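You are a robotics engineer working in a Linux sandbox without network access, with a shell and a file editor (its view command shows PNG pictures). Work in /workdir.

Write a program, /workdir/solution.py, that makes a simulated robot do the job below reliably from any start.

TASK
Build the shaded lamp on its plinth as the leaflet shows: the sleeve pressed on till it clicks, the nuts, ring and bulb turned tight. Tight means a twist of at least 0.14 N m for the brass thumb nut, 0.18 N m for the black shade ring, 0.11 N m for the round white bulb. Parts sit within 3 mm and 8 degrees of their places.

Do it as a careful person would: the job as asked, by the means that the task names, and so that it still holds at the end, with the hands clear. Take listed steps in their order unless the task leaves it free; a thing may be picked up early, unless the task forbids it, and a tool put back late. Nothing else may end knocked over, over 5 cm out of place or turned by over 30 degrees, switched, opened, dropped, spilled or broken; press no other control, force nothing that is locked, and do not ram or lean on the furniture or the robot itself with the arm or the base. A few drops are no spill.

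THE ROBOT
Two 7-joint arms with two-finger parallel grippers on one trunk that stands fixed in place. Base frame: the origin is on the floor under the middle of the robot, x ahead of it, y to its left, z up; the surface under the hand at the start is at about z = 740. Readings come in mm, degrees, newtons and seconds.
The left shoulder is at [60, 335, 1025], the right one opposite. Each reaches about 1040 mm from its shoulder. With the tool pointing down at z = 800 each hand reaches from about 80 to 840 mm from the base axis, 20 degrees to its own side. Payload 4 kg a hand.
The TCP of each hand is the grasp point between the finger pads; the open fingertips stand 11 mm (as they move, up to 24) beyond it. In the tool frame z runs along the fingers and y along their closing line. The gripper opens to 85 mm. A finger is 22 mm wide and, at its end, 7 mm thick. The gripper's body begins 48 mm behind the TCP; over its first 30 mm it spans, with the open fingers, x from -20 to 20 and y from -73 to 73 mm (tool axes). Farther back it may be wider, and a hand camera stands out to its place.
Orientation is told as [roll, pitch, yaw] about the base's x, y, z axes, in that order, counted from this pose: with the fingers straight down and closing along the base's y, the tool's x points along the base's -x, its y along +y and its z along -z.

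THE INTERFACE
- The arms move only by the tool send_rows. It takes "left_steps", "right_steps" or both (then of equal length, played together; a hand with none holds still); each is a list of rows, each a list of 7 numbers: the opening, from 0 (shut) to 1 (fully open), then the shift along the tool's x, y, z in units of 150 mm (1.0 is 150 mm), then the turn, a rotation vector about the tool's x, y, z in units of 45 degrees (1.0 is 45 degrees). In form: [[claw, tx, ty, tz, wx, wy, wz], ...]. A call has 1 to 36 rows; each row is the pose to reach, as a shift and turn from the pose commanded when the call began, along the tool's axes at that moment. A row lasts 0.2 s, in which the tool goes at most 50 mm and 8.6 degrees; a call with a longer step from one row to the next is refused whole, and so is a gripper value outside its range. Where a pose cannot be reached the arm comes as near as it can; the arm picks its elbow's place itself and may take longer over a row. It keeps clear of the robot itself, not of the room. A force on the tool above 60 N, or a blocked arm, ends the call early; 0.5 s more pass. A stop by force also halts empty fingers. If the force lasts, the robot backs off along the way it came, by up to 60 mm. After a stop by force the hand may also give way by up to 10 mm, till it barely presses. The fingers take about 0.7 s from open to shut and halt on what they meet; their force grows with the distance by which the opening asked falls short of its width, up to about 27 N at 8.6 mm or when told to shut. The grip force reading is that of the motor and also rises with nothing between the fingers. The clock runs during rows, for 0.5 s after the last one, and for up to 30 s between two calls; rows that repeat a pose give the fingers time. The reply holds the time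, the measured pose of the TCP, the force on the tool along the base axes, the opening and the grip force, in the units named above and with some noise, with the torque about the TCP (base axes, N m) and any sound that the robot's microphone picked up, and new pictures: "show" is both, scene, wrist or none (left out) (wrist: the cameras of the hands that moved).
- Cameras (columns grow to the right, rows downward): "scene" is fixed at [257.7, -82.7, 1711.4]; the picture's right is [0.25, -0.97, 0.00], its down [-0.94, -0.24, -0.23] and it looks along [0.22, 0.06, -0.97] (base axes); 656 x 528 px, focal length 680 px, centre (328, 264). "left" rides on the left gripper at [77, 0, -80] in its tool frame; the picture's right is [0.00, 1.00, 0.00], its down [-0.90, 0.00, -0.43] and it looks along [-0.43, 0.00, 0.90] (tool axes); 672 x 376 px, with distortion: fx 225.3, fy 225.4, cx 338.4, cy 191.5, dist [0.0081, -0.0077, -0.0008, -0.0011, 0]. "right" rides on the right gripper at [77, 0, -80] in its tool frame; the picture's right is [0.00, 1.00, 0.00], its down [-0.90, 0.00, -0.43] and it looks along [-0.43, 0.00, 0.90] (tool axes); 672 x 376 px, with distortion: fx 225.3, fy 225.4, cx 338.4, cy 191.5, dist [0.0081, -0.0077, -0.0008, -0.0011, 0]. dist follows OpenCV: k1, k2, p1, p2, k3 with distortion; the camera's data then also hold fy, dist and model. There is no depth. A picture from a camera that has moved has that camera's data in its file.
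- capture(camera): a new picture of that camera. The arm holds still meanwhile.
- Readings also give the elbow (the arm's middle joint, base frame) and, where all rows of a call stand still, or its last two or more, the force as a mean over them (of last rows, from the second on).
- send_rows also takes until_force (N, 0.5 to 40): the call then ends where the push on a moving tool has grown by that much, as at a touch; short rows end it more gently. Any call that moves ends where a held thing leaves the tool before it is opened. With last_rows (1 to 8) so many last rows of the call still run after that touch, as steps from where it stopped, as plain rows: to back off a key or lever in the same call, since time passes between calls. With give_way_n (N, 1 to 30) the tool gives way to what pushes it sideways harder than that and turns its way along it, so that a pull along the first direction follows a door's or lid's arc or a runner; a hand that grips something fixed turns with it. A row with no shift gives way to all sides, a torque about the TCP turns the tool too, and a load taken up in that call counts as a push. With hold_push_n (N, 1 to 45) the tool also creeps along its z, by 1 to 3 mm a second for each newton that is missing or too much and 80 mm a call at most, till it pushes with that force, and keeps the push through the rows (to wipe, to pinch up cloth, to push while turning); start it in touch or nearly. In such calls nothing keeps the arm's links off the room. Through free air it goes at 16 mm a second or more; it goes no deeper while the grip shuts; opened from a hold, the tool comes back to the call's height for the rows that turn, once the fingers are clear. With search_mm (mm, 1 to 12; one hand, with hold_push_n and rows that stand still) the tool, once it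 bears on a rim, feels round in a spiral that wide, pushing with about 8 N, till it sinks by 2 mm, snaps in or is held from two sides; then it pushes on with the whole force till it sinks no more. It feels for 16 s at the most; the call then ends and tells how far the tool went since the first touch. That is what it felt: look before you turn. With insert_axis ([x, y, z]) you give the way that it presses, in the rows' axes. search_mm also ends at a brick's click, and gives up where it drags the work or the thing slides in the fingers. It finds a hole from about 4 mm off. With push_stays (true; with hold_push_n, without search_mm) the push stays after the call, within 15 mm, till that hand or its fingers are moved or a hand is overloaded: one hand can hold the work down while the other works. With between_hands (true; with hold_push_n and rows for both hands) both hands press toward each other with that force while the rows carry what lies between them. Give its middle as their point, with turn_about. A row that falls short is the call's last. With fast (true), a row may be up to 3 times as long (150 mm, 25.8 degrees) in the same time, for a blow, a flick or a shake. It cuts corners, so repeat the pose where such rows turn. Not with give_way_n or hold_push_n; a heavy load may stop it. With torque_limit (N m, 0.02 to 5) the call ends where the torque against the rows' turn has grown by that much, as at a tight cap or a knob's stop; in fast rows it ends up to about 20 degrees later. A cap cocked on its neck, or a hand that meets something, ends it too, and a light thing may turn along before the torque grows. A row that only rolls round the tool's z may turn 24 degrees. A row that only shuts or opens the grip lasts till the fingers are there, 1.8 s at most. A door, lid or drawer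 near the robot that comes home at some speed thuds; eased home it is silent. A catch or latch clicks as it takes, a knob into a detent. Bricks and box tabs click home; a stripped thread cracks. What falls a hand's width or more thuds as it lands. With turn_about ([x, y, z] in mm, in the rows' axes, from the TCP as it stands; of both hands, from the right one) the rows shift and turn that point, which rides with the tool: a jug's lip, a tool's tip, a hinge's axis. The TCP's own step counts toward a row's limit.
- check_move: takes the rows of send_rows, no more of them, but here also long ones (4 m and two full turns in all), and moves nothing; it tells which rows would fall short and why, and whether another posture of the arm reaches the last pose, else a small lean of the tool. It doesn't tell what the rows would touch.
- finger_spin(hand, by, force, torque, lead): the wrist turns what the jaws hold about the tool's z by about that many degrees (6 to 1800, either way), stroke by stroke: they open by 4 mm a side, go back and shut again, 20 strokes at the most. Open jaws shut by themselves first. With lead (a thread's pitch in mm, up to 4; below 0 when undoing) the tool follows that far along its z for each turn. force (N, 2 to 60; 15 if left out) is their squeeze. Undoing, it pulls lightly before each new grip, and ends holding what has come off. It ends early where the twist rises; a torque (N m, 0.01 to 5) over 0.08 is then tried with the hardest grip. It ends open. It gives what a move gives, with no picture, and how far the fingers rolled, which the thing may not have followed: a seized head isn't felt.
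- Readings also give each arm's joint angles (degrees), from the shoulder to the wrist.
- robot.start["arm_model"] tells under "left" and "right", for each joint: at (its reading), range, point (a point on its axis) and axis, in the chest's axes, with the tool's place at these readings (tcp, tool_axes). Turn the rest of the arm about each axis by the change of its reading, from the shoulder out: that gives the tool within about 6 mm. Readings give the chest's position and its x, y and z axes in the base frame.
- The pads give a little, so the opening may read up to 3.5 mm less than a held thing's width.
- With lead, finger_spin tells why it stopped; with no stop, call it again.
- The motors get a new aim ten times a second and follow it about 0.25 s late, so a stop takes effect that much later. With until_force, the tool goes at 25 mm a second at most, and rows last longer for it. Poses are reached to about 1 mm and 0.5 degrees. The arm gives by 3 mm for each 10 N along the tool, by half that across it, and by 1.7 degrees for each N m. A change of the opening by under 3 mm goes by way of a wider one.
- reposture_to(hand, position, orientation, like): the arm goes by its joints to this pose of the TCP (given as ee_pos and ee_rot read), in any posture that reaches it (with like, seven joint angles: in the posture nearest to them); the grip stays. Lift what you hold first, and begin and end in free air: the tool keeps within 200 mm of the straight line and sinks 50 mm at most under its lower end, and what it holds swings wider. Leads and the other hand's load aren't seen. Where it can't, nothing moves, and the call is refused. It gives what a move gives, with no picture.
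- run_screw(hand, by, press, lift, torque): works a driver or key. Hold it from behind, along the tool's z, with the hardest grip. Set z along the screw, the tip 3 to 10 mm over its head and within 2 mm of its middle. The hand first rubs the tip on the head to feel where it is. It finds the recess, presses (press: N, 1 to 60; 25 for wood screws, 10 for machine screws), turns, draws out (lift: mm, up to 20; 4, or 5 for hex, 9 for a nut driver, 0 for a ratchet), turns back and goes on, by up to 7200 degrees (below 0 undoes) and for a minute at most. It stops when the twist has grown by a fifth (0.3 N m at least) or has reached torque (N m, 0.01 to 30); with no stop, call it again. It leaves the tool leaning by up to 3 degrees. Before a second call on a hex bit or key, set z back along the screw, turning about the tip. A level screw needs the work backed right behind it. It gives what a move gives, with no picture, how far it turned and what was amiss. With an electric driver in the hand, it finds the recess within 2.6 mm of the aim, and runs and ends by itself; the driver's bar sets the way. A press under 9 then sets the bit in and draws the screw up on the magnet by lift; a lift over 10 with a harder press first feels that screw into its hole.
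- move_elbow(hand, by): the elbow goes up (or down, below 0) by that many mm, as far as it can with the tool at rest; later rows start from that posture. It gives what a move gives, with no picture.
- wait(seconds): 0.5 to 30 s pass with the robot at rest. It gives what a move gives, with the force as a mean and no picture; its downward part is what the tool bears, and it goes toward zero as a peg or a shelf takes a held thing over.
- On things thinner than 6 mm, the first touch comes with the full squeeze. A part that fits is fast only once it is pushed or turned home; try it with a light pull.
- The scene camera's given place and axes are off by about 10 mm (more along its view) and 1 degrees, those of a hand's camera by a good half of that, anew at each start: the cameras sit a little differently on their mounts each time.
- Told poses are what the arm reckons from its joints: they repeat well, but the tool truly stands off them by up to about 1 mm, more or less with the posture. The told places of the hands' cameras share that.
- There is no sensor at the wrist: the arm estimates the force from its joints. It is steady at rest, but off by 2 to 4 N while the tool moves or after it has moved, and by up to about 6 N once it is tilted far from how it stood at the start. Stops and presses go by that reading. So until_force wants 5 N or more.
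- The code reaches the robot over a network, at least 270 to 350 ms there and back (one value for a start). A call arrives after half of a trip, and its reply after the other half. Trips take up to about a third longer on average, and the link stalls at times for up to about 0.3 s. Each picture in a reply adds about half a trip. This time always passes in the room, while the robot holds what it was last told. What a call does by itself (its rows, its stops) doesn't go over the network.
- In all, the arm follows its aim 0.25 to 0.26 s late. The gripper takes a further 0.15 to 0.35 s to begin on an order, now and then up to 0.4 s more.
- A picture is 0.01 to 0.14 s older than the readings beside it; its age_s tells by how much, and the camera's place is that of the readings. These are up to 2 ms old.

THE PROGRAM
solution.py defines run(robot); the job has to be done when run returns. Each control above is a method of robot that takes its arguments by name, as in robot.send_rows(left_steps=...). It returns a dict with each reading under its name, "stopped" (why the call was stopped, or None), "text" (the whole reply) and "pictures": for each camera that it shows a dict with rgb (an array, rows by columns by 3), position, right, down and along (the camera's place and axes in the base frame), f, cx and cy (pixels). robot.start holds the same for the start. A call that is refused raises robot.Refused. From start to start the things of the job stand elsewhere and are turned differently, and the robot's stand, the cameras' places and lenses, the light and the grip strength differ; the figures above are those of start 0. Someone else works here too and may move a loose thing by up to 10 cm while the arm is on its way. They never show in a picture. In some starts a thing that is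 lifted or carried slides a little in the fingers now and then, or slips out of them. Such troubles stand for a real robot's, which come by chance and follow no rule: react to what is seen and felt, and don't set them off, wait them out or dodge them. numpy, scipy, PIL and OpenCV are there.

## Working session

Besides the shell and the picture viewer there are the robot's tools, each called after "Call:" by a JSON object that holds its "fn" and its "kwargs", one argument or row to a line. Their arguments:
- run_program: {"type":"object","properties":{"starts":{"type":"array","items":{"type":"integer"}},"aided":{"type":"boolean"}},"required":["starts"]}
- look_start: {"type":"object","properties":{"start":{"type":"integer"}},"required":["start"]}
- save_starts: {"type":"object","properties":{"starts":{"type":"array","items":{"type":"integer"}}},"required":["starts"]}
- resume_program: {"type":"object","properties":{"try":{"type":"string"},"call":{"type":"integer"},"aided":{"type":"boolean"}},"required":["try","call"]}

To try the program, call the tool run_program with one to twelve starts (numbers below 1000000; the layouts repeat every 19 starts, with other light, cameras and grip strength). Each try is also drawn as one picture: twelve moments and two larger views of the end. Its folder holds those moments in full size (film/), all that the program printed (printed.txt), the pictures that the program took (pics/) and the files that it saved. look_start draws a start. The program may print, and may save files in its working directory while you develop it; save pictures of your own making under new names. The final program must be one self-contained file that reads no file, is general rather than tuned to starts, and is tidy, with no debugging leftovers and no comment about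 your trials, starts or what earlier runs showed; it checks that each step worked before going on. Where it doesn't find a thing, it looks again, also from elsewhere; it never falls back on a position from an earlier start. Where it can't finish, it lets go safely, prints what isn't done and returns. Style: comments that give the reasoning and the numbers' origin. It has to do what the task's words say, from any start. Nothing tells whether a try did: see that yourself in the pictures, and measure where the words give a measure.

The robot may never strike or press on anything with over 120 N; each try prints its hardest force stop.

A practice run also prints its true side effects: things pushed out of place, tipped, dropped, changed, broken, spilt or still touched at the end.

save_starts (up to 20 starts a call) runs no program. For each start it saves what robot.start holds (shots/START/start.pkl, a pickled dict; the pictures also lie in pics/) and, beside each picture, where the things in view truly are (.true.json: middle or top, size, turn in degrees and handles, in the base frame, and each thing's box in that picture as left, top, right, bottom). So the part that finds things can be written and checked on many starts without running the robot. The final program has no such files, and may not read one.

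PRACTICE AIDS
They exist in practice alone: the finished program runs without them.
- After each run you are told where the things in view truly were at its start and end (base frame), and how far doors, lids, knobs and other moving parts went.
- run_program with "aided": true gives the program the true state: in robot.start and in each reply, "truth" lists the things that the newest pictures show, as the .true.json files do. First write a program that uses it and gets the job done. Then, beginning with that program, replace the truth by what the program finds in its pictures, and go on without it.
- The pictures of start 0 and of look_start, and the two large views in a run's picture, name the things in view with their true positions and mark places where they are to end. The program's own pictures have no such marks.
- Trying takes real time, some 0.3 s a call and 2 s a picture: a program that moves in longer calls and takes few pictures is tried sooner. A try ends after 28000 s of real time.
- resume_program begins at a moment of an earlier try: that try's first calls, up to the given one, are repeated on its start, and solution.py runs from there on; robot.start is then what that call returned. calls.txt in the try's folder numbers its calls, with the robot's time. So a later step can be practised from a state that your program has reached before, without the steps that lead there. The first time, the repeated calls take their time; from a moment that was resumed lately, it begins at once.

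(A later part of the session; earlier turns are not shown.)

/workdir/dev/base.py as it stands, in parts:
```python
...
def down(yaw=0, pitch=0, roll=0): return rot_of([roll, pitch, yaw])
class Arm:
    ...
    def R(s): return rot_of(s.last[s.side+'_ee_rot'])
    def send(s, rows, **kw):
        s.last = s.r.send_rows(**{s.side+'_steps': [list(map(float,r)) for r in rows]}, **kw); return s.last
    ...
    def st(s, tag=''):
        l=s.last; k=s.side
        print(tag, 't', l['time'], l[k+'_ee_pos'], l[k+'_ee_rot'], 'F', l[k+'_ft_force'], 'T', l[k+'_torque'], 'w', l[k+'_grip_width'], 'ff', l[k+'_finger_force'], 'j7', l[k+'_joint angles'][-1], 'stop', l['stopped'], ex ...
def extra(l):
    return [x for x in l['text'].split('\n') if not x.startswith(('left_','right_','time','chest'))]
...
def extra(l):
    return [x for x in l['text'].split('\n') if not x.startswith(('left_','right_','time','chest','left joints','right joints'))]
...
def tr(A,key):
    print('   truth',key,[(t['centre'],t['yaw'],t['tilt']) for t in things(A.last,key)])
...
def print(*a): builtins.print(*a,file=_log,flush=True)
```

```bash
cd /workdir; for s in runs/009_*; do echo "=== $s"; ls $s; cat $s/log.txt | cut -c1-220 | head -120; done | head -420
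```

```text
=== runs/009_start14
calls.txt
film
film.png
log.txt
pics
printed.txt
solution.py
PUSH 0
down t18/26 [574.5, -40.5, 797.4] [-0.2, 0.0, 90.2] F [-0.9, 0.2, 5.5] Tz 0.01 w 43.9 ff 19.7 j7 52.1  
down t37/56 [574.7, 4.7, 812.9] [0.1, 0.0, 90.0] F [-0.7, 0.9, 2.0] Tz 0.16 w 20.5 ff 19.8 j7 55.3 stopped in row 6 (left hand): the force on the tool changed by as much as was asked 
shut t45/71 [574.7, 4.8, 813.0] [0.2, -0.2, -100.1] F [-0.7, -0.5, 0.6] Tz 0.05 w 21.2 ff 19.4 j7 -85.9  
turn t51/92 [574.8, 5.3, 812.4] [0.1, -0.2, -60.1] F [0.2, 1.1, 2.0] Tz -0.02 w 20.5 ff 19.4 j7 169.1  
shut t62/111 [574.9, 5.0, 812.0] [-0.6, 0.2, -99.9] F [-2.1, 0.3, 0.6] Tz 0.01 w 20.5 ff 19.5 j7 -82.8  
turn t68/133 [575.5, 5.7, 811.4] [0.1, 0.1, -59.9] F [0.3, 0.1, 0.4] Tz 0.01 w 20.5 ff 19.7 j7 169.9  
shut t78/148 [575.1, 5.1, 811.5] [0.3, 0.2, -99.8] F [0.2, 0.0, 0.3] Tz -0.01 w 20.5 ff 20.6 j7 -79.8  
turn t84/169 [575.1, 5.3, 810.7] [0.2, -0.1, -59.9] F [0.4, 1.1, 0.0] Tz -0.01 w 20.5 ff 19.7 j7 169.4  
shut t95/186 [575.0, 4.2, 810.7] [-0.1, -0.2, -100.2] F [-1.0, 0.6, 0.6] Tz -0.07 w 20.5 ff 19.6 j7 -81.0  
turn t100/209 [575.4, 4.8, 809.8] [-0.1, -0.2, -60.5] F [1.1, -0.2, 0.9] Tz 0.02 w 20.5 ff 19.5 j7 169.6  
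shut t111/228 [574.5, 5.5, 809.5] [-0.1, 0.3, -99.8] F [-1.8, 0.0, 1.2] Tz -0.05 w 20.9 ff 19.7 j7 -83.5  
turn t117/255 [574.7, 5.6, 808.7] [0.3, 0.2, -59.8] F [-0.5, 0.4, 0.3] Tz -0.03 w 20.5 ff 20.3 j7 170.2  
shut t128/273 [574.7, 5.5, 807.9] [-0.1, 0.1, -99.8] F [-1.1, -0.6, 0.4] Tz 0.03 w 20.5 ff 20.1 j7 -84.7  
turn t133/302 [574.9, 5.7, 807.1] [0.1, -0.2, -60.0] F [-0.5, 0.4, -0.1] Tz 0.02 w 20.5 ff 19.9 j7 170.6  
shut t144/320 [574.8, 4.6, 808.0] [0.2, -0.1, -100.1] F [0.2, 0.4, 0.9] Tz -0.02 w 20.5 ff 19.5 j7 -80.6  
turn t150/345 [575.2, 5.5, 807.4] [0.3, -0.4, -27.3] F [-1.4, 2.1, 1.6] Tz -0.22 w 20.5 ff 20.1 j7 140.0 stopped in row 14 (left hand): the torque grew by the amount asked 
still t151/353 [575.3, 5.5, 807.4] [0.3, -0.4, -27.0] F [-1.9, 1.3, 1.2] Tz -0.18 w 20.5 ff 20.0 j7 139.8  
   truth nut [([420.0, 163.0, 758.0], 52.0, 0), ([574.0, 6.0, 786.0], 129.0, 0)]
finger_spin t169/400 [574.9, 5.6, 807.0] [0.0, -0.5, 10.4] F [-0.4, 0.4, 0.1] Tz -0.07 w 31.7 ff 0.1 j7 104.8 the twist at the wrist rose to the torque asked for ['fingers rolled: 2.0', 'strokes: 2']
   truth nut [([420.0, 163.0, 758.0], 52.0, 0), ([576.0, 6.0, 786.0], 123.0, 0)]
   truth sleeve [([468.0, 104.0, 772.0], 77.0, 0)]
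down t186/426 [575.6, -40.2, 813.6] [0.1, 0.2, 90.3] F [-1.4, 0.8, 5.4] Tz 0.1 w 28.1 ff 19.8 j7 44.7  
down t204/456 [575.1, -40.3, 835.7] [0.2, -0.1, 89.7] F [0.1, -0.1, 1.7] Tz 0.01 w 38.9 ff 20.4 j7 45.4 stopped in row 9 (left hand): the force on the tool changed by as much as was asked 
push t205/460 [575.6, -40.5, 834.6] [0.1, 0.0, 89.7] F [-3.0, 2.4, 13.3] Tz 0.07 w 38.9 ff 20.3 j7 45.4  ['heard: snap']
down t234/503 [552.3, -103.0, 831.0] [49.2, 0.0, -20.0] F [1.2, -0.1, 2.2] Tz 0.06 w 2.9 ff 15.1 j7 134.9 stopped in row 20 (right hand): the force on the tool changed by as much as was asked 
out t237/508 [544.4, -124.7, 851.1] [48.8, -0.3, -20.0] F [1.2, 3.1, 0.1] Tz -0.18 w 11.9 ff 0.0 j7 135.1  
ring t247/521 [441.8, -40.0, 778.0] [-0.3, -0.2, -19.7] F [-0.6, -0.9, 3.4] Tz 0.0 w 55.4 ff 20.1 j7 91.4  
   truth ring [([574.0, -40.0, 838.0], 74.0, 0)]
   truth sleeve [([575.0, -40.0, 808.0], 77.0, 0)]
down t258/545 [575.6, -40.8, 840.1] [-0.3, -0.1, -20.1] F [-0.5, 2.7, 2.9] Tz 0.09 w 55.4 ff 19.4 j7 109.3 stopped in row 21 (right hand): the force on the tool changed by as much as was asked 
   truth ring [([574.0, -41.0, 821.0], 74.0, 0)]
shut t265/557 [574.3, -40.3, 840.7] [0.1, 0.2, 10.4] F [0.7, 0.7, 0.0] Tz -0.13 w 56.2 ff 19.5 j7 130.0  
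turn t271/581 [574.9, -40.0, 839.4] [0.2, 0.0, 50.3] F [-0.2, 0.8, 1.0] Tz -0.13 w 56.2 ff 19.1 j7 -125.0  ['heard: pop']
shut t282/600 [575.2, -40.0, 839.3] [0.3, 0.1, 10.6] F [0.9, 1.6, 1.6] Tz -0.15 w 54.4 ff 19.5 j7 130.9  
turn t288/628 [574.6, -39.5, 838.4] [0.0, -0.2, 50.2] F [1.3, 1.1, 3.6] Tz -0.12 w 54.4 ff 19.4 j7 -122.7  
shut t300/649 [574.5, -39.4, 838.1] [-0.2, -0.3, 10.7] F [0.6, 1.9, 0.4] Tz -0.1 w 55.4 ff 19.7 j7 129.0  
turn t305/677 [574.5, -39.2, 837.3] [-0.3, -0.2, 50.5] F [-2.1, -0.9, 3.5] Tz -0.22 w 55.4 ff 20.1 j7 -128.2  
shut t317/698 [574.9, -39.6, 836.6] [0.1, -0.1, 10.7] F [0.2, 1.4, 1.5] Tz -0.12 w 56.2 ff 19.8 j7 127.9  
turn t323/725 [574.4, -39.3, 836.1] [0.1, -0.1, 50.6] F [0.7, -0.2, 2.8] Tz -0.04 w 56.2 ff 19.7 j7 -127.2  
shut t334/745 [574.0, -40.0, 836.4] [0.1, -0.2, 11.2] F [0.9, 1.1, 1.6] Tz -0.12 w 54.4 ff 19.6 j7 131.6  ['heard: snap']
turn t340/763 [574.5, -40.3, 834.3] [0.0, 0.0, 51.2] F [-0.9, -2.3, 1.9] Tz -0.1 w 54.4 ff 19.7 j7 -124.6  
shut t351/780 [575.3, -40.3, 834.4] [0.4, -0.2, 11.2] F [0.8, 1.2, 2.2] Tz -0.17 w 55.4 ff 19.8 j7 127.0  
turn t357/805 [575.5, -40.2, 833.7] [0.0, -0.5, 51.3] F [2.2, -0.2, 3.1] Tz -0.09 w 55.4 ff 19.6 j7 -124.7  ['heard: pop']
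shut t368/823 [574.9, -40.3, 833.3] [-0.1, 0.3, 11.6] F [1.0, 3.0, -0.4] Tz -0.05 w 56.2 ff 19.8 j7 131.6  
turn t374/850 [574.7, -40.3, 833.2] [0.2, 0.2, 51.2] F [0.8, 0.2, 4.8] Tz -0.14 w 56.2 ff 19.3 j7 -127.5  
shut t385/868 [574.4, -39.9, 832.8] [0.0, 0.1, 11.9] F [0.7, 0.8, 0.7] Tz -0.11 w 54.7 ff 19.8 j7 129.5  
turn t391/898 [574.5, -40.0, 832.7] [-0.1, 0.0, 51.4] F [0.6, -0.5, 4.3] Tz -0.07 w 54.7 ff 19.7 j7 -123.2  
still t392/906 [574.5, -40.0, 832.7] [0.0, 0.0, 51.4] F [0.8, -0.5, 4.1] Tz -0.05 w 54.7 ff 19.7 j7 -123.1  
   truth ring [([575.0, -40.0, 814.0], 34.0, 0)]
finger_spin t406/949 [574.4, -40.0, 832.7] [-0.2, -0.3, 52.6] F [0.6, 0.8, 0.3] Tz -0.1 w 69.1 ff 0.0 j7 -124.8  ['fingers rolled: 60.0', 'strokes: 2']
   truth ring [([575.0, -40.0, 814.0], -26.0, 0)]
   truth sleeve [([575.0, -40.0, 809.0], -51.0, 0)]
bulb t418/966 [459.3, -132.6, 819.1] [-0.1, -0.1, -20.2] F [-1.1, -0.2, 4.9] Tz -0.08 w 44.6 ff 18.8 j7 -162.7  
down t428/989 [525.5, -79.7, 872.5] [0.4, 0.1, -19.1] F [-0.9, 0.4, 1.6] Tz -0.08 w 44.6 ff 20.2 j7 -175.1 stopped in row 18 (right hand): the force on the tool changed by as much as was asked 
   truth bulb [([525.0, -79.0, 845.0], -96.0, 1)]
shut t435/1019 [575.0, -40.1, 872.6] [0.4, -0.2, 10.4] F [0.1, 2.3, -0.5] Tz -0.1 w 0.0 ff 16.9 j7 -158.9  
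turn t438/1024 [574.3, -40.1, 872.5] [0.3, -0.2, -7.6] F [0.8, -0.4, 2.0] Tz -0.11 w 0.0 ff 15.9 j7 -175.1  ['right hand out of reach, approached as far as the arm can: row 1 (row 1: joint 7 at its end (1 is at the shoul
shut t449/1037 [575.8, -39.7, 872.7] [0.1, -0.2, -47.4] F [-0.3, 0.9, 1.1] Tz -0.07 w 0.0 ff 16.0 j7 74.5  
turn t455/1044 [575.5, -40.0, 869.1] [0.1, -0.2, -7.2] F [0.9, 1.7, 1.5] Tz -0.11 w 0.0 ff 16.0 j7 -175.1  
shut t466/1058 [575.4, -40.0, 869.9] [0.1, 0.0, -47.3] F [-0.4, 0.8, 0.3] Tz -0.1 w 0.0 ff 15.7 j7 72.2  
turn t472/1065 [575.3, -40.0, 866.2] [-0.1, 0.0, -7.0] F [-0.6, 1.3, 0.3] Tz -0.02 w 0.0 ff 16.1 j7 -175.1  
shut t484/1079 [574.7, -40.0, 866.3] [0.1, 0.3, -46.8] F [-0.6, 0.0, 1.4] Tz -0.25 w 0.0 ff 16.1 j7 73.8  
turn t489/1086 [574.8, -38.9, 862.5] [0.1, 0.1, -7.0] F [-1.2, 0.6, 0.0] Tz -0.14 w 0.0 ff 15.4 j7 -175.7  
shut t501/1099 [575.0, -39.1, 862.9] [0.2, 0.2, -46.8] F [-0.5, 0.6, 2.9] Tz -0.13 w 0.0 ff 15.8 j7 72.1  
turn t506/1107 [575.0, -39.3, 859.0] [0.1, 0.2, -6.5] F [2.0, 1.8, 0.7] Tz 0.01 w 0.0 ff 16.3 j7 -175.3  
still t508/1110 [575.0, -39.0, 859.4] [0.1, 0.2, -6.5] F [1.3, 0.8, 0.3] Tz 0.01 w 0.0 ff 16.1 j7 -175.4  
   truth bulb [([369.0, -333.0, 19.0], -173.0, 79)]
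finger_spin t510/1113 [575.0, -39.0, 859.4] [0.1, 0.2, -6.5] F [1.3, 0.6, 0.1] Tz 0.01 w 0.0 ff 16.3 j7 -175.4 the jaws are shut, and hold nothing ['fingers rolled: 0.0', 'strokes: 0']
   truth bulb [([369.0, -333.0, 19.0], -173.0, 79)]
   truth sleeve [([493.0, -27.0, 777.0], -66.0, 20)]
   truth bulb [([369.0, -333.0, 19.0], -173.0, 79)]
=== runs/009_start33
calls.txt
film
film.png
log.txt
pics
printed.txt
solution.py
PUSH 6
down t18/26 [575.7, -40.1, 797.9] [0.0, -0.2, 89.9] F [-1.3, -0.2, 6.3] Tz 0.04 w 43.9 ff 34.6 j7 55.7  
down t34/51 [575.3, 4.8, 812.8] [-0.2, 0.1, 89.8] F [-0.7, -0.7, 1.1] Tz -0.07 w 20.5 ff 34.4 j7 58.8 stopped in row 6 (left hand): the force on the tool changed by as much as was asked 
shut t42/63 [574.9, 4.7, 812.4] [0.0, 0.3, -99.6] F [-1.7, 0.3, 1.3] Tz 0.01 w 21.1 ff 34.8 j7 -80.4  
turn t52/101 [575.0, 4.8, 811.0] [0.4, 0.2, -59.6] F [-2.1, 2.8, 1.9] Tz -0.15 w 20.5 ff 34.7 j7 176.5  
shut t63/120 [574.9, 5.4, 811.8] [-0.5, -0.2, -99.6] F [0.1, 0.3, -0.7] Tz 0.01 w 20.5 ff 34.9 j7 -83.7  
turn t72/155 [574.0, 5.7, 810.6] [-0.2, 0.4, -59.6] F [-1.8, 3.6, 1.8] Tz 0.08 w 20.5 ff 34.6 j7 176.7  
shut t83/173 [574.6, 5.1, 810.7] [-0.2, 0.0, -99.2] F [0.1, 1.8, 1.3] Tz 0.12 w 20.5 ff 34.7 j7 -85.2  
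turn t92/209 [574.1, 5.1, 809.7] [0.2, 0.2, -59.3] F [-2.4, 2.1, 0.8] Tz -0.01 w 20.5 ff 35.1 j7 176.7  
shut t103/226 [574.6, 5.2, 810.3] [0.1, 0.0, -98.8] F [-0.6, 2.0, -1.3] Tz -0.07 w 20.5 ff 34.9 j7 -81.1  
turn t113/269 [574.0, 5.4, 809.4] [0.1, 0.2, -59.3] F [-1.9, 1.4, 2.0] Tz -0.05 w 20.5 ff 34.7 j7 176.6  
shut t124/290 [574.1, 4.5, 809.5] [0.0, 0.0, -98.8] F [-1.2, -0.1, 1.3] Tz 0.0 w 20.5 ff 34.6 j7 -79.7  
turn t133/337 [574.7, 4.7, 808.3] [0.1, 0.3, -58.8] F [-2.2, 3.2, 2.5] Tz 0.09 w 20.5 ff 34.9 j7 176.6  
shut t144/359 [574.5, 4.9, 807.5] [-0.2, 0.3, -98.3] F [-2.6, -1.5, -0.1] Tz 0.0 w 20.5 ff 34.3 j7 -85.2  
turn t153/412 [573.9, 5.2, 806.3] [0.1, 0.4, -58.3] F [-2.7, 2.6, 2.4] Tz -0.05 w 20.5 ff 34.9 j7 176.5  
shut t164/429 [574.3, 5.0, 807.9] [-0.1, 0.1, -98.1] F [-1.2, 0.5, 0.1] Tz -0.05 w 20.5 ff 34.6 j7 -85.1  
turn t175/476 [575.3, 5.2, 807.0] [0.0, -0.4, -34.0] F [-0.8, 0.1, 0.9] Tz -0.31 w 20.5 ff 34.4 j7 169.9 stopped in row 14 (left hand): the torque grew by the amount asked 
still t176/482 [575.4, 5.2, 807.0] [0.0, -0.3, -33.7] F [-1.8, 0.6, 0.6] Tz -0.18 w 20.5 ff 35.0 j7 169.6  
   truth nut [([420.0, 163.0, 758.0], 52.0, 0), ([574.0, 6.0, 786.0], 124.0, 0)]
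finger_spin t196/527 [574.8, 5.7, 807.2] [0.1, 0.0, 5.3] F [-1.1, -1.6, -0.1] Tz -0.03 w 31.7 ff 0.1 j7 134.5 the twist at the wrist rose to the torque asked for ['fingers rolled: 24.0', 'strokes: 2']
   truth nut [([420.0, 163.0, 758.0], 52.0, 0), ([576.0, 6.0, 786.0], 118.0, 0)]
   truth sleeve [([468.0, 104.0, 772.0], 77.0, 0)]
down t213/555 [575.8, -40.6, 813.9] [0.0, 0.2, 90.4] F [1.1, -0.5, 2.0] Tz 0.03 w 28.1 ff 35.1 j7 78.1 stopped in row 7 (left hand): the force on the tool changed by as much as was asked 
down t230/585 [575.3, -39.9, 834.5] [-0.1, 0.0, 90.4] F [-0.9, 0.6, 1.0] Tz 0.04 w 38.9 ff 35.0 j7 77.1 stopped in row 9 (left hand): the force on the tool changed by as much as was asked ['heard: snap']
push t231/590 [575.1, -39.9, 834.4] [-0.1, 0.0, 90.4] F [-2.5, 3.0, 13.7] Tz 0.04 w 38.9 ff 34.9 j7 77.0  
down t260/634 [552.8, -103.1, 852.9] [49.0, 0.1, -19.8] F [-0.8, 0.3, -1.0] Tz -0.15 w 2.6 ff 29.5 j7 134.5 stopped in row 9 (right hand): the force on the tool changed by as much as was asked 
out t262/641 [544.3, -124.8, 873.5] [49.0, 0.0, -20.3] F [-1.4, -0.4, -1.1] Tz -0.14 w 11.9 ff 0.1 j7 134.6  
ring t271/653 [440.7, -40.4, 777.2] [0.1, 0.1, -19.9] F [-0.5, 1.8, 0.6] Tz -0.03 w 55.4 ff 34.5 j7 90.9  
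   truth ring [([575.0, -42.0, 840.0], 74.0, 1)]
   truth sleeve [([575.0, -41.0, 808.0], 77.0, 0)]
down t280/676 [574.8, -40.6, 838.9] [0.2, -0.4, -20.4] F [-2.2, 2.2, 5.3] Tz 0.13 w 55.4 ff 34.6 j7 108.3  ['heard: pop']
   truth ring [([575.0, -41.0, 820.0], 74.0, 0)]
shut t287/689 [574.2, -41.5, 839.3] [0.3, 0.0, 10.5] F [-1.4, 3.4, 0.7] Tz 0.1 w 56.1 ff 34.8 j7 129.7  
turn t296/728 [574.6, -41.1, 836.9] [0.2, -0.1, 50.4] F [-2.9, -0.1, 7.0] Tz 0.11 w 56.1 ff 34.8 j7 -147.7  
shut t309/748 [575.4, -41.1, 836.1] [-0.2, 0.0, 10.4] F [-1.2, 2.0, 0.9] Tz 0.13 w 54.5 ff 34.2 j7 128.3  
turn t318/785 [576.1, -40.0, 834.2] [-0.3, -0.1, 50.4] F [-0.9, 3.2, 5.5] Tz -0.09 w 54.5 ff 34.3 j7 -149.7  
shut t330/803 [575.0, -40.9, 834.8] [0.3, 0.1, 10.8] F [-1.4, 1.6, -2.0] Tz -0.04 w 55.4 ff 34.7 j7 126.8  
turn t340/843 [575.4, -41.6, 832.3] [0.0, 0.0, 50.9] F [-3.6, -0.1, 3.1] Tz 0.09 w 55.4 ff 34.7 j7 -152.4  ['heard: snap']
shut t352/864 [574.7, -40.8, 833.1] [0.0, -0.2, 10.8] F [-0.5, 1.1, -1.4] Tz 0.0 w 56.1 ff 34.4 j7 126.7  
turn t359/897 [577.0, -38.8, 832.2] [0.0, 0.3, -134.8] F [-0.3, 1.9, -0.7] Tz -0.11 w 56.1 ff 34.5 j7 -3.9 stopped in row 7 (right hand): the torque grew by the amount asked 
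still t360/902 [577.1, -38.9, 832.2] [0.0, 0.4, -134.7] F [-0.2, 2.6, -1.4] Tz -0.05 w 56.1 ff 34.5 j7 -3.8  
   truth ring [([576.0, -40.0, 813.0], 49.0, 0)]
finger_spin t373/929 [577.1, -39.1, 832.6] [0.0, 0.4, -143.7] F [-0.9, 0.5, -0.2] Tz 0.07 w 69.6 ff 0.0 j7 -11.3 the twist at the wrist rose to the torque asked for ['fingers rolled: 2.0', 'strokes: 2']
   truth ring [([576.0, -40.0, 813.0], 43.0, 0)]
   truth sleeve [([576.0, -40.0, 808.0], 55.0, 0)]
bulb t386/950 [459.1, -132.4, 819.6] [-0.2, -0.4, -20.1] F [-0.1, 0.7, 1.7] Tz 0.01 w 44.9 ff 34.8 j7 -171.2  
down t393/964 [525.9, -79.3, 893.6] [0.2, -0.1, -19.4] F [-0.8, 0.9, 0.1] Tz 0.15 w 44.9 ff 34.5 j7 -175.5 stopped in row 8 (right hand): the force on the tool changed by as much as was asked 
   truth bulb [([526.0, -79.0, 865.0], -97.0, 1)]
shut t400/976 [576.1, -40.4, 894.2] [-0.1, -0.5, 10.0] F [-0.7, 0.9, -2.1] Tz 0.13 w 0.0 ff 28.3 j7 -159.3  
turn t402/978 [575.1, -40.1, 886.5] [-0.1, -0.5, -6.5] F [-0.2, 0.8, 0.0] Tz 0.06 w 0.0 ff 28.1 j7 -175.7  ['right hand out of reach, approached as far as the arm can: row 1 (row 1: joint 7 at its end (1 is at the should
shut t413/991 [575.9, -40.3, 890.0] [-0.2, 0.0, -46.9] F [-0.7, 1.1, 0.3] Tz 0.0 w 0.0 ff 28.0 j7 73.4  
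turn t415/994 [575.3, -38.2, 880.9] [-0.3, 0.0, -71.9] F [0.0, 0.8, -0.4] Tz 0.07 w 0.0 ff 28.0 j7 50.2 stopped in row 2 (right hand): the torque grew by the amount asked 
still t416/997 [575.3, -39.1, 880.3] [-0.3, 0.0, -71.9] F [-0.6, 1.1, 0.3] Tz 0.1 w 0.0 ff 28.0 j7 50.2  
   truth bulb [([486.0, -102.0, 771.0], -105.0, 79)]
finger_spin t419/1000 [575.3, -39.1, 880.4] [-0.3, 0.0, -71.9] F [-0.8, 0.8, -0.8] Tz 0.14 w 0.0 ff 27.5 j7 50.2 the jaws are shut, and hold nothing ['fingers rolled: 0.0', 'strokes: 0']
   truth bulb [([486.0, -102.0, 771.0], -105.0, 79)]
   truth sleeve [([576.0, -40.0, 808.0], 55.0, 0)]
   truth bulb [([486.0, -102.0, 771.0], -105.0, 79)]
=== runs/009_start52
calls.txt
film
film.png
log.txt
pics
printed.txt
solution.py
PUSH 12
down t18/26 [601.8, 65.9, 801.3] [-0.2, 0.2, 93.9] F [-2.5, 1.0, 3.9] Tz -0.05 w 42.0 ff 21.2 j7 20.8  
down t35/51 [564.0, 51.0, 810.5] [0.0, 0.2, 90.2] F [0.2, -0.2, 0.5] Tz 0.15 w 21.2 ff 21.3 j7 17.7  
shut t44/61 [564.7, 50.0, 812.5] [0.1, -0.1, -100.2] F [-1.4, -0.6, 0.4] Tz 0.01 w 0.0 ff 17.3 j7 -152.4  
turn t53/80 [564.0, 50.2, 787.4] [-0.2, -0.3, -60.1] F [-1.9, 0.4, 9.3] Tz -0.09 w 0.0 ff 10.7 j7 166.3  
shut t66/111 [566.2, 49.1, 788.0] [0.1, -0.1, -99.5] F [-0.5, 0.1, 0.6] Tz -0.07 w 0.0 ff 16.8 j7 -153.7  
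turn t77/147 [565.9, 48.8, 787.2] [0.0, -0.2, -59.9] F [-0.7, 0.4, 6.8] Tz 0.06 w 0.0 ff 17.0 j7 166.2  
< truncated lines 162-206 >
...row 3 (row 3: joint 6, 7 at its end (1 is at the 
shut t536/1342 [463.7, -131.7, 856.4] [0.0, 0.2, -75.2] F [0.7, -1.6, -0.4] Tz -0.06 w 0.0 ff 11.1 j7 32.1  ['stops so far: 2, the hardest at 76 N']
turn t546/1379 [464.9, -130.6, 779.5] [0.0, -0.3, -33.5] F [1.0, -2.3, 0.3] Tz -0.04 w 0.0 ff 10.6 j7 -176.7  ['right hand out of reach, approached as far as the arm can: row 14 (row 14: joint 7 at its end (1 is at the s
shut t567/1444 [464.5, -131.6, 853.1] [0.2, 0.0, -73.6] F [1.6, 0.9, 0.4] Tz -0.08 w 0.0 ff 10.6 j7 51.9  ['stops so far: 2, the hardest at 76 N']
turn t577/1488 [464.3, -131.2, 778.2] [0.0, -1.0, -33.4] F [0.1, 2.1, 2.4] Tz -0.12 w 0.0 ff 10.9 j7 -176.6  ['stops so far: 2, the hardest at 76 N']
shut t597/1554 [464.8, -132.5, 848.5] [-0.1, 0.3, -73.4] F [0.7, -0.3, -0.4] Tz 0.0 w 0.0 ff 10.5 j7 53.5  ['stops so far: 2, the hardest at 76 N']
turn t607/1599 [465.3, -130.5, 778.3] [0.1, -0.6, -33.3] F [1.0, 4.2, 4.3] Tz -0.06 w 0.0 ff 11.0 j7 -176.5  ['stops so far: 2, the hardest at 76 N']
shut t627/1666 [464.6, -131.6, 845.0] [-0.2, 0.2, -72.9] F [0.4, 0.2, 1.3] Tz -0.12 w 0.0 ff 11.2 j7 41.8  ['stops so far: 2, the hardest at 76 N']
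turn t638/1710 [464.7, -131.2, 778.3] [-0.1, -0.3, -33.1] F [1.0, -0.1, 3.0] Tz -0.1 w 0.0 ff 10.7 j7 -176.5  ['stops so far: 2, the hardest at 76 N']
still t640/1715 [464.6, -131.2, 778.3] [-0.1, -0.2, -33.1] F [1.0, -0.1, 4.4] Tz -0.03 w 0.0 ff 10.4 j7 -175.6  ['stops so far: 2, the hardest at 76 N']
   truth bulb [([440.0, -200.0, 771.0], 50.0, 79)]
finger_spin t694/1865 [464.7, -131.4, 778.5] [0.2, -0.3, 26.8] F [1.2, 1.0, 1.6] Tz -0.06 w 0.0 ff 0.1 j7 -118.0  ['stops so far: 2, the hardest at 76 N', 'fingers rolled: 60.0', 'strokes: 2']
   truth bulb [([440.0, -200.0, 771.0], 50.0, 79)]
   truth sleeve [([464.0, -132.0, 772.0], 147.0, 1)]
   truth bulb [([440.0, -200.0, 771.0], 50.0, 79)]
=== runs/009_start71
calls.txt
film
film.png
log.txt
pics
printed.txt
solution.py
PUSH 12
down t17/26 [575.8, -39.3, 797.5] [0.1, -0.2, 90.1] F [-0.6, 1.1, 4.9] Tz 0.0 w 43.9 ff 20.9 j7 55.1  
down t33/53 [575.4, 4.5, 813.9] [0.1, -0.2, 89.7] F [-0.4, -0.6, 0.7] Tz 0.1 w 20.5 ff 20.8 j7 59.0 stopped in row 6 (left hand): the force on the tool changed by as much as was asked 
shut t41/64 [575.3, 5.6, 813.6] [-0.1, -0.3, -100.1] F [0.7, 0.3, -0.1] Tz -0.04 w 21.1 ff 20.8 j7 -79.3  
turn t50/98 [574.6, 6.2, 810.0] [-0.1, -0.1, -60.3] F [-2.6, 2.6, 2.3] Tz -0.17 w 20.5 ff 20.6 j7 176.6  
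shut t61/117 [575.3, 4.3, 812.8] [0.0, 0.3, -100.2] F [-1.0, 0.6, -0.8] Tz -0.16 w 20.5 ff 21.0 j7 -78.4  
turn t70/155 [575.7, 5.4, 809.8] [0.3, 0.4, -60.2] F [-2.2, 2.3, 2.9] Tz -0.05 w 20.5 ff 21.1 j7 176.5  
shut t81/175 [575.1, 4.9, 812.4] [-0.2, -0.1, -100.2] F [2.0, 0.5, -0.5] Tz -0.14 w 20.5 ff 21.0 j7 -78.6  
turn t90/209 [574.7, 5.8, 809.0] [-0.2, 0.6, -60.4] F [-2.7, 3.3, 4.4] Tz -0.08 w 20.5 ff 20.7 j7 176.6  
shut t102/229 [574.8, 5.2, 810.5] [0.2, 0.2, -100.3] F [0.4, 0.1, -0.8] Tz -0.1 w 20.5 ff 20.4 j7 -79.9  
turn t111/267 [574.4, 6.3, 807.9] [0.2, 0.0, -60.4] F [-0.7, 2.0, 2.7] Tz -0.04 w 20.5 ff 21.0 j7 176.6  
shut t122/290 [574.8, 5.3, 810.6] [0.0, 0.2, -99.9] F [-0.7, -0.3, -0.9] Tz -0.21 w 20.8 ff 21.0 j7 -83.7  
turn t131/334 [573.9, 6.1, 807.4] [0.1, 0.2, -60.1] F [-2.9, 2.2, 3.5] Tz -0.06 w 20.5 ff 20.6 j7 176.5  
shut t142/361 [575.4, 5.4, 809.0] [-0.1, 0.1, -100.0] F [0.1, 0.3, -1.2] Tz -0.15 w 20.5 ff 21.2 j7 -83.5  
turn t151/413 [573.9, 6.4, 806.1] [0.1, 0.0, -59.8] F [-0.7, 1.4, 3.2] Tz -0.04 w 20.5 ff 20.9 j7 176.5  
shut t162/441 [574.9, 5.0, 808.3] [0.2, 0.1, -99.9] F [1.1, 0.2, -2.0] Tz -0.18 w 20.5 ff 21.0 j7 -81.9  
turn t171/478 [574.5, 6.2, 806.1] [0.3, 0.0, -27.7] F [-0.9, 1.1, -0.8] Tz -0.21 w 20.5 ff 20.7 j7 166.2 stopped in row 14 (left hand): the torque grew by the amount asked 
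still t172/485 [574.7, 6.2, 806.1] [0.3, 0.0, -27.5] F [-1.8, 1.5, -0.6] Tz -0.2 w 20.5 ff 20.4 j7 166.1  
   truth nut [([420.0, 163.0, 758.0], 52.0, 0), ([574.0, 6.0, 786.0], 130.0, 0)]
finger_spin t190/529 [576.1, 6.1, 805.9] [0.2, -0.1, 10.0] F [0.2, -0.4, -1.0] Tz -0.01 w 31.7 ff 0.0 j7 132.5 the twist at the wrist rose to the torque asked for ['fingers rolled: 18.0', 'strokes: 2']
   truth nut [([420.0, 163.0, 758.0], 52.0, 0), ([576.0, 6.0, 786.0], 123.0, 0)]
   truth sleeve [([468.0, 104.0, 772.0], 77.0, 0)]
down t207/557 [575.9, -40.4, 814.8] [-0.4, 0.1, 90.0] F [-0.1, 0.4, 1.1] Tz 0.08 w 28.1 ff 20.5 j7 79.6 stopped in row 7 (left hand): the force on the tool changed by as much as was asked 
down t223/587 [575.6, -41.3, 834.5] [-0.3, 0.0, 90.0] F [0.1, 0.9, 1.2] Tz 0.08 w 38.9 ff 21.0 j7 78.5 stopped in row 10 (left hand): the force on the tool changed by as much as was asked ['heard: snap']
push t224/591 [575.6, -41.3, 834.4] [-0.3, 0.1, 90.0] F [-1.8, 2.5, 13.5] Tz 0.01 w 38.9 ff 20.8 j7 78.5  
down t251/640 [553.6, -103.4, 831.1] [49.4, 0.1, -20.0] F [0.5, -1.3, -1.5] Tz 0.24 w 2.6 ff 16.6 j7 134.6 stopped in row 21 (right hand): the force on the tool changed by as much as was asked 
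out t255/646 [546.3, -124.7, 850.9] [49.0, -0.2, -20.0] F [1.8, -0.5, -2.4] Tz 0.12 w 11.9 ff 0.1 j7 134.9  
ring t263/657 [441.2, -39.5, 776.9] [0.3, -0.1, -19.9] F [0.2, -0.5, 0.7] Tz 0.05 w 55.4 ff 20.6 j7 91.0  
   truth ring [([577.0, -42.0, 840.0], 74.0, 0)]
   truth sleeve [([576.0, -41.0, 808.0], 77.0, 0)]
down t271/681 [576.4, -40.6, 838.9] [0.0, -0.2, -20.3] F [-2.0, -1.9, 11.7] Tz -0.01 w 55.4 ff 20.7 j7 108.9  ['heard: pop']
   truth ring [([577.0, -41.0, 820.0], 75.0, 0)]
shut t279/697 [575.8, -40.8, 839.1] [0.2, 0.2, 10.5] F [0.9, -0.2, 4.4] Tz 0.08 w 55.4 ff 20.7 j7 130.2  
turn t288/736 [576.2, -39.9, 834.5] [0.4, -0.2, 50.5] F [-1.2, -1.8, 12.1] Tz 0.0 w 55.4 ff 20.6 j7 -147.3  
shut t300/759 [575.6, -40.8, 837.2] [0.2, -0.3, 10.7] F [0.3, -0.5, 1.0] Tz 0.13 w 54.1 ff 21.3 j7 127.3  
turn t309/798 [577.0, -40.7, 834.4] [0.0, -0.6, 50.7] F [-1.2, -2.3, 12.6] Tz -0.06 w 54.1 ff 20.7 j7 -150.8  
shut t321/820 [576.2, -41.1, 834.6] [-0.3, 0.4, 10.8] F [0.4, -1.0, 2.0] Tz 0.07 w 56.1 ff 20.8 j7 127.2  
turn t330/858 [576.2, -41.5, 830.2] [0.0, -0.1, 50.8] F [-1.9, -3.4, 10.8] Tz 0.06 w 56.1 ff 20.3 j7 -152.2  ['heard: snap']
shut t341/895 [576.0, -40.6, 832.8] [0.3, -0.2, 10.8] F [-0.1, 0.1, 0.4] Tz -0.03 w 55.4 ff 21.3 j7 127.1  
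turn t346/915 [576.7, -39.5, 829.6] [-0.1, 0.5, -125.5] F [-0.2, 1.3, 1.1] Tz 0.06 w 54.1 ff 19.9 j7 4.4 stopped in row 7 (right hand): the torque grew by the amount asked 
still t347/922 [576.7, -39.6, 829.6] [-0.1, 0.5, -125.6] F [-0.1, 1.5, 0.7] Tz 0.09 w 54.1 ff 20.7 j7 4.3  
   truth ring [([576.0, -40.0, 813.0], 69.0, 0)]
finger_spin t360/958 [576.7, -39.6, 829.8] [-0.1, 0.4, -140.4] F [1.0, -0.2, 1.2] Tz 0.16 w 68.3 ff 0.0 j7 -8.2 the twist at the wrist rose to the torque asked for ['fingers rolled: 2.0', 'strokes: 2']
   truth ring [([576.0, -41.0, 813.0], 55.0, 0)]
   truth sleeve [([576.0, -41.0, 808.0], 68.0, 0)]
bulb t374/979 [459.2, -132.5, 818.3] [-0.1, 0.0, -19.9] F [0.5, -0.8, 0.5] Tz 0.08 w 44.9 ff 20.5 j7 -170.5  
down t381/993 [526.2, -80.0, 892.4] [0.4, 0.0, -19.5] F [-0.1, -1.6, 1.2] Tz 0.13 w 44.9 ff 20.5 j7 -175.6 stopped in row 8 (right hand): the force on the tool changed by as much as was asked 
   truth bulb [([526.0, -80.0, 865.0], -97.0, 1)]
shut t388/1004 [575.6, -40.5, 893.3] [0.0, 0.0, 10.4] F [0.5, -1.9, 1.7] Tz 0.1 w 0.0 ff 17.6 j7 -159.4  
turn t389/1006 [575.6, -40.8, 885.1] [-0.1, 0.0, -6.3] F [1.5, -1.0, 1.3] Tz -0.01 w 0.0 ff 17.2 j7 -175.8  ['right hand out of reach, approached as far as the arm can: row 1 (row 1: joint 7 at its end (1 is at the shoul
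shut t400/1020 [575.2, -40.6, 888.7] [-0.2, 0.1, -46.6] F [0.6, -1.2, 1.8] Tz 0.11 w 0.0 ff 16.7 j7 73.8  
turn t409/1045 [573.6, -39.7, 822.0] [-0.1, 0.0, -6.5] F [-2.1, -2.3, 8.5] Tz 0.05 w 0.0 ff 11.0 j7 -176.8  ['heard: pop']
shut t426/1106 [576.2, -41.0, 886.0] [0.0, -0.1, -46.4] F [-0.2, -1.3, 0.9] Tz 0.12 w 0.0 ff 12.8 j7 76.0  
turn t435/1134 [574.4, -39.5, 822.0] [0.1, 0.3, -6.4] F [-2.9, -1.7, 6.2] Tz -0.04 w 0.0 ff 10.8 j7 -176.8  
shut t450/1192 [575.4, -40.8, 882.1] [0.2, 0.2, -46.3] F [0.9, -0.5, 0.9] Tz 0.03 w 0.0 ff 12.5 j7 74.9  
turn t464/1240 [577.7, -40.9, 830.6] [0.4, -0.3, 13.1] F [0.9, -0.7, 1.8] Tz 0.06 w 0.0 ff 13.5 j7 -168.4 stopped in row 14 (right hand): the torque grew by the amount asked 
still t465/1248 [577.9, -41.2, 830.4] [0.3, -0.3, 13.1] F [-0.1, -1.4, 2.7] Tz 0.09 w 0.0 ff 12.8 j7 -176.1  
   truth bulb [([485.0, -97.0, 771.0], -96.0, 79)]
finger_spin t468/1259 [577.9, -41.3, 830.4] [0.3, -0.3, 13.1] F [-0.5, -1.8, 2.1] Tz 0.1 w 0.0 ff 12.7 j7 -176.1 the jaws are shut, and hold nothing ['fingers rolled: 0.0', 'strokes: 0']
   truth bulb [([485.0, -97.0, 771.0], -97.0, 79)]
   truth sleeve [([595.0, -77.0, 801.0], 6.0, 3)]
   truth bulb [([485.0, -97.0, 771.0], -97.0, 79)]
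=== runs/009_start90
calls.txt
film
film.png
log.txt
pics
printed.txt
solution.py
PUSH 0
down t20/29 [574.8, -40.3, 797.3] [0.0, 0.1, 90.1] F [-1.1, 0.3, 0.0] Tz 0.13 w 43.9 ff 29.7 j7 44.4 stopped in row 10 (left hand): the force on the tool changed by as much as was asked 
down t36/53 [576.2, 6.7, 811.8] [-0.1, -0.2, 90.1] F [-0.5, 1.3, 0.2] Tz 0.05 w 0.0 ff 24.2 j7 46.9 stopped in row 7 (left hand): the force on the tool changed by as much as was asked 
shut t45/65 [575.2, 4.8, 811.6] [0.0, 0.3, -99.5] F [-2.1, 0.5, -0.9] Tz -0.14 w 0.0 ff 24.0 j7 -85.1  
turn t51/77 [576.0, 4.8, 811.5] [0.1, -0.1, -59.4] F [1.0, 1.1, 1.8] Tz -0.05 w 0.0 ff 24.1 j7 168.9  
shut t62/94 [575.0, 5.9, 811.4] [-0.1, 0.0, -99.1] F [0.7, 0.2, 0.3] Tz 0.25 w 0.0 ff 19.9 j7 -82.0  
turn t63/99 [574.7, 5.8, 811.5] [-0.1, 0.0, -108.0] F [0.0, 1.5, 0.7] Tz -0.07 w 0.0 ff 24.3 j7 -75.4 stopped in row 2 (left hand): the held thing left the tool 
still t64/106 [574.6, 5.5, 811.5] [-0.1, 0.0, -107.9] F [-0.6, 0.8, 1.5] Tz -0.1 w 0.0 ff 24.2 j7 -75.5  
   truth nut [([420.0, 163.0, 758.0], 51.0, 0), ([565.0, 165.0, 758.0], 18.0, 180)]
finger_spin t67/114 [574.6, 5.5, 811.5] [-0.1, 0.0, -107.9] F [-0.1, 0.6, 0.8] Tz -0.07 w 0.0 ff 24.3 j7 -75.5 the jaws are shut, and hold nothing ['fingers rolled: 0.0', 'strokes: 0']
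   truth nut [([420.0, 163.0, 758.0], 51.0, 0), ([565.0, 165.0, 758.0], 18.0, 180)]
   truth sleeve [([468.0, 104.0, 772.0], 77.0, 0)]
down t86/148 [575.5, -40.3, 813.7] [0.1, 0.1, 89.8] F [-1.6, 1.1, 3.5] Tz 0.1 w 28.1 ff 30.0 j7 32.1  
down t104/184 [575.2, -39.9, 834.4] [0.0, -0.1, 90.1] F [0.5, 1.6, -1.9] Tz 0.04 w 38.9 ff 30.2 j7 32.4 stopped in row 10 (left hand): the force on the tool changed by as much as was asked ['heard: snap']
push t106/190 [575.5, -40.1, 834.4] [0.0, -0.1, 90.1] F [-3.8, 5.6, 14.7] Tz 0.0 w 38.9 ff 29.8 j7 32.6  
down t133/236 [553.5, -103.6, 831.3] [49.5, -0.1, -19.7] F [-0.7, 1.6, -0.7] Tz -0.14 w 2.9 ff 24.8 j7 133.7 stopped in row 21 (right hand): the force on the tool changed by as much as was asked 
out t136/243 [545.3, -125.2, 850.8] [49.1, 0.1, -20.1] F [-1.4, 1.9, -1.5] Tz -0.39 w 12.0 ff 0.0 j7 133.7  
ring t145/257 [440.8, -39.4, 777.3] [0.0, 0.2, -20.2] F [0.0, 0.7, -0.3] Tz 0.1 w 55.6 ff 29.8 j7 90.6  
   truth ring [([577.0, -40.0, 839.0], 75.0, 0)]
   truth sleeve [([576.0, -40.0, 808.0], 77.0, 0)]
down t156/281 [575.3, -39.9, 839.2] [0.0, 0.0, -20.1] F [-0.4, -0.1, 0.1] Tz -0.12 w 55.6 ff 30.1 j7 108.8 stopped in row 24 (right hand): the force on the tool changed by as much as was asked 
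   truth ring [([576.0, -40.0, 821.0], 75.0, 0)]
shut t164/295 [575.9, -39.8, 839.2] [0.1, 0.0, 10.5] F [0.1, 0.7, -1.5] Tz -0.12 w 55.6 ff 29.8 j7 129.9  
turn t171/321 [575.6, -39.8, 837.2] [0.0, -0.2, 50.2] F [-0.6, 1.5, -0.5] Tz 0.06 w 55.6 ff 29.1 j7 -126.5  
shut t182/341 [576.1, -40.0, 837.1] [0.2, 0.3, 10.9] F [0.3, 1.2, -1.9] Tz 0.08 w 54.4 ff 29.4 j7 129.7  
turn t188/365 [575.3, -39.7, 835.0] [0.1, -0.2, 50.6] F [0.7, 1.9, 0.0] Tz -0.06 w 54.4 ff 30.1 j7 -122.4  
shut t200/386 [575.5, -39.9, 835.8] [0.3, -0.4, 10.6] F [-0.3, -0.3, -2.3] Tz -0.09 w 55.6 ff 28.9 j7 127.3  
turn t207/414 [576.0, -40.4, 833.7] [0.1, -0.2, 50.6] F [-1.3, 1.0, -1.5] Tz 0.18 w 55.6 ff 30.0 j7 -128.1  
shut t218/432 [576.4, -39.2, 833.6] [0.1, 0.2, 11.0] F [-0.5, 0.3, 2.1] Tz -0.09 w 55.9 ff 29.7 j7 127.7  
turn t222/447 [575.1, -39.6, 832.8] [-0.2, -0.2, -120.0] F [-1.3, 0.7, 0.7] Tz -0.15 w 54.0 ff 26.3 j7 29.6 stopped in row 7 (right hand): the torque grew by the amount asked 
still t224/452 [575.1, -39.6, 832.8] [-0.2, -0.2, -119.8] F [-0.9, 1.3, 0.0] Tz -0.11 w 54.0 ff 25.3 j7 29.7  
   truth ring [([575.0, -40.0, 813.0], 75.0, 0)]
finger_spin t236/481 [575.4, -40.1, 832.9] [-0.2, -0.2, -134.1] F [-0.2, 0.9, -0.5] Tz 0.04 w 68.4 ff 0.0 j7 17.4 the twist at the wrist rose to the torque asked for ['fingers rolled: 2.0', 'strokes: 2']
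   truth ring [([575.0, -40.0, 813.0], 62.0, 0)]
   truth sleeve [([575.0, -40.0, 808.0], 76.0, 0)]
bulb t251/501 [458.6, -132.8, 819.1] [-0.3, 0.1, -19.8] F [-1.3, -0.7, -0.5] Tz -0.06 w 44.9 ff 29.4 j7 -164.6  
down t258/514 [523.1, -81.0, 891.8] [0.1, -0.2, -19.7] F [-1.2, 1.6, 0.6] Tz 0.14 w 44.9 ff 29.7 j7 -175.4 stopped in row 8 (right hand): the force on the tool changed by as much as was asked 
   truth bulb [([524.0, -81.0, 864.0], -97.0, 1)]
shut t266/525 [575.0, -40.3, 892.7] [0.2, -0.2, 10.6] F [-0.8, -1.5, -0.7] Tz 0.1 w 0.0 ff 22.4 j7 -158.8  
turn t268/528 [574.4, -40.1, 891.2] [0.1, -0.2, -7.1] F [-0.7, 1.5, -1.0] Tz -0.16 w 0.0 ff 22.8 j7 -175.3  ['right hand out of reach, approached as far as the arm can: row 1 (row 1: joint 7 at its end (1 is at the shoul
shut t280/542 [575.6, -40.2, 892.2] [-0.2, 0.0, -46.9] F [-0.6, 1.6, -0.2] Tz -0.24 w 0.0 ff 24.2 j7 76.5  
turn t286/550 [575.1, -40.2, 889.4] [0.2, -0.2, -6.9] F [0.7, 0.2, 0.3] Tz -0.05 w 0.0 ff 24.6 j7 -175.4  
shut t298/563 [574.9, -40.4, 890.0] [0.2, 0.0, -47.0] F [-1.1, 0.8, -0.4] Tz 0.02 w 0.0 ff 21.8 j7 72.7  
turn t305/571 [575.1, -40.4, 886.7] [-0.1, -0.2, -7.0] F [-0.6, 0.8, -0.8] Tz 0.01 w 0.0 ff 21.7 j7 -175.3  
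shut t317/584 [574.0, -39.8, 886.8] [0.0, -0.4, -46.6] F [-0.4, 0.2, -0.8] Tz 0.06 w 0.0 ff 21.3 j7 74.2  
turn t322/592 [574.3, -39.5, 883.6] [-0.2, -0.4, -6.7] F [-1.0, 0.1, -1.6] Tz 0.0 w 0.0 ff 21.7 j7 -175.3  
shut t334/606 [575.2, -40.3, 883.7] [0.1, -0.3, -46.3] F [0.4, 1.2, -0.3] Tz -0.08 w 0.0 ff 22.0 j7 74.6  
turn t340/613 [574.7, -38.9, 880.6] [-0.1, -0.3, 70.8] F [-0.4, 1.7, -1.0] Tz 0.08 w 0.0 ff 21.9 j7 -113.1 stopped in row 12 (right hand): the torque grew by the amount asked 
still t341/615 [575.3, -40.0, 880.6] [-0.2, -0.2, 70.7] F [-1.3, 0.6, -1.1] Tz 0.08 w 0.0 ff 21.7 j7 -113.1  
   truth bulb [([452.0, -132.0, 771.0], 131.0, 79)]
finger_spin t344/618 [575.3, -40.0, 880.6] [-0.2, -0.2, 70.7] F [-1.2, 0.9, -1.0] Tz 0.08 w 0.0 ff 21.5 j7 -113.1 the jaws are shut, and hold nothing ['fingers rolled: 0.0', 'strokes: 0']
   truth bulb [([452.0, -132.0, 771.0], 131.0, 79)]
   truth sleeve [([575.0, -40.0, 808.0], 76.0, 0)]
   truth bulb [([452.0, -132.0, 771.0], 131.0, 79)]
```

```bash
cd /workdir
cut -c1-150 runs/009_start90/calls.txt | sed -n '1,5p;30,85p'
```

```text
1 2.1 s send_rows
2 5.8 s send_rows
3 7.1 s send_rows
4 8.4 s send_rows
5 10.5 s send_rows
30 61.6 s send_rows
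31 63.0 s send_rows
32 64.5 s send_rows
33 67.0 s finger_spin
34 68.2 s send_rows
35 69.7 s send_rows
36 72.2 s send_rows
37 74.2 s send_rows
38 75.5 s send_rows
39 76.7 s send_rows
40 78.7 s send_rows
41 80.1 s send_rows
42 81.8 s send_rows
43 83.2 s send_rows
44 85.5 s send_rows
45 87.6 s send_rows
46 88.9 s send_rows
47 91.5 s send_rows
48 93.6 s send_rows
49 94.9 s send_rows
50 96.5 s send_rows
51 98.0 s send_rows
52 100.0 s send_rows
53 101.3 s send_rows
54 104.2 s send_rows
55 105.7 s send_rows
56 107.6 s send_rows
57 109.1 s send_rows
58 112.6 s send_rows
59 115.0 s send_rows
60 116.6 s send_rows
61 117.9 s send_rows
62 120.2 s send_rows
63 121.8 s send_rows
64 123.7 s send_rows
65 125.8 s send_rows
66 127.0 s send_rows
67 128.4 s send_rows
68 133.4 s send_rows
69 134.9 s send_rows
70 136.5 s send_rows
71 137.8 s send_rows
72 140.2 s send_rows
73 141.7 s send_rows
74 143.0 s send_rows
75 145.1 s send_rows
76 146.6 s send_rows
77 148.5 s send_rows
78 149.8 s send_rows
79 155.8 s send_rows
80 157.7 s send_rows
81 159.1 s send_rows
82 160.2 s send_rows
83 161.5 s send_rows
84 163.5 s send_rows
85 170.6 s send_rows
```

```bash
cd /workdir; cp dev/base.py solution.py; cat >> solution.py <<'E'
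def run(robot):
    L = Arm(robot, 'left'); L.open=0
    def heard(): return [x for x in extra(L.last) if 'heard' in x]
    def step(v, w=(0,0,0)):
        v=L.R.T@np.array(v,float); w=L.R.T@np.array(w,float)
        r=[0,*(v/150),*(w/45)]
        L.send([r,r,r])
    def regrip():
        L.grip(46); L.to([575.3,-40.1,836],down(90)); L.grip(0); L.still(3); L.st('regrip')
    def resnap():
        regrip(); L.still(5,hold_push_n=15); L.st('resnap'); regrip()
    regrip()
    for name,v,w,n in (('side x',(0.7,0,0),(0,0,0),8),('side y',(0,0.7,0),(0,0,0),8),('up',(0,0,1),(0,0,0),12),('tilt',(0,0,0),(0,0.5,0),8),('down',(0,0,-1.5),(0,0,0),8)):
        for k in range(n):
            step(v,w); l=L.last
            print(name,k,l['left_ee_pos'],'F',l['left_ft_force'],'T',l['left_torque'],heard())
            if heard(): break
        if heard(): resnap()
        else: regrip()
    L.still(1,show='wrist'); tr(L,'sleeve')
E
```

```text
(no output)
```

Call:
{"fn": "resume_program", "kwargs": {
  "try": "009_start90",
  "call": 55,
  "aided": true
}}

```text
start 90: the program ran to its end; ended at 220 s after 75 calls; force stops 0; side effects: lamp sleeve is still touched; picture: runs/010_start90/film.png
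truly, at the start (base frame, mm): porcelain lamp holder middle [626.0, 161.0, 759.0], turned 97.0 degrees; contact insert middle [552.0, 89.0, 761.0], turned -116.0 degrees; enamel lamp shade middle [575.0, -235.0, 763.0], turned -90.0 degrees; brass thumb nut middle [420.0, 163.0, 758.0], turned 52.0 degrees; brass thumb nut middle [534.0, 167.0, 758.0], turned 167.0 degrees; black holder sleeve middle [468.0, 104.0, 772.0], turned 77.0 degrees; black shade ring middle [441.0, -40.0, 758.0], turned 75.0 degrees; round white bulb middle [459.0, -133.0, 791.0], turned -97.0 degrees; orange pin keeper middle [535.0, -363.0, 758.0], turned -90.0 degrees; flat mains blade middle [545.0, -421.0, 766.0], turned -90.0 degrees; green circuit board middle [465.0, -425.0, 766.0], turned -90.0 degrees; lamp plinth middle [575.0, -40.0, 769.0], turned -90.0 degrees; shaded lamp work board middle [525.0, -40.0, 757.0], turned -90.0 degrees; flat mains blade middle [545.0, -459.0, 766.0], turned -90.0 degrees; shaded lamp leaflet middle [791.0, -38.0, 873.0], turned -86.0 degrees; night light back shell middle [541.0, -555.0, 783.0], turned -90.0 degrees
truly, at the end (base frame, mm): porcelain lamp holder middle [576.0, -39.0, 781.0], turned 89.0 degrees; contact insert middle [576.0, -39.0, 789.0], turned -118.0 degrees; enamel lamp shade middle [575.0, -235.0, 763.0], turned -90.0 degrees; brass thumb nut middle [420.0, 163.0, 758.0], turned 52.0 degrees; brass thumb nut middle [565.0, 165.0, 758.0], turned 18.0 degrees; black holder sleeve middle [576.0, -39.0, 808.0], turned 76.0 degrees; black shade ring middle [441.0, -40.0, 758.0], turned 75.0 degrees; round white bulb middle [459.0, -133.0, 791.0], turned -97.0 degrees; lamp plinth middle [575.0, -40.0, 769.0], turned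 -90.0 degrees; shaded lamp work board middle [525.0, -40.0, 757.0], turned -90.0 degrees; shaded lamp leaflet middle [791.0, -38.0, 873.0], turned -86.0 degrees; green circuit board middle [465.0, -425.0, 766.0], turned -90.0 degrees; flat mains blade middle [545.0, -459.0, 766.0], turned -90.0 degrees; flat mains blade middle [545.0, -421.0, 766.0], turned -90.0 degrees; night light back shell middle [541.0, -555.0, 783.0], turned -90.0 degrees; black panda ear middle [424.0, -605.0, 763.0], turned -90.0 degrees
```

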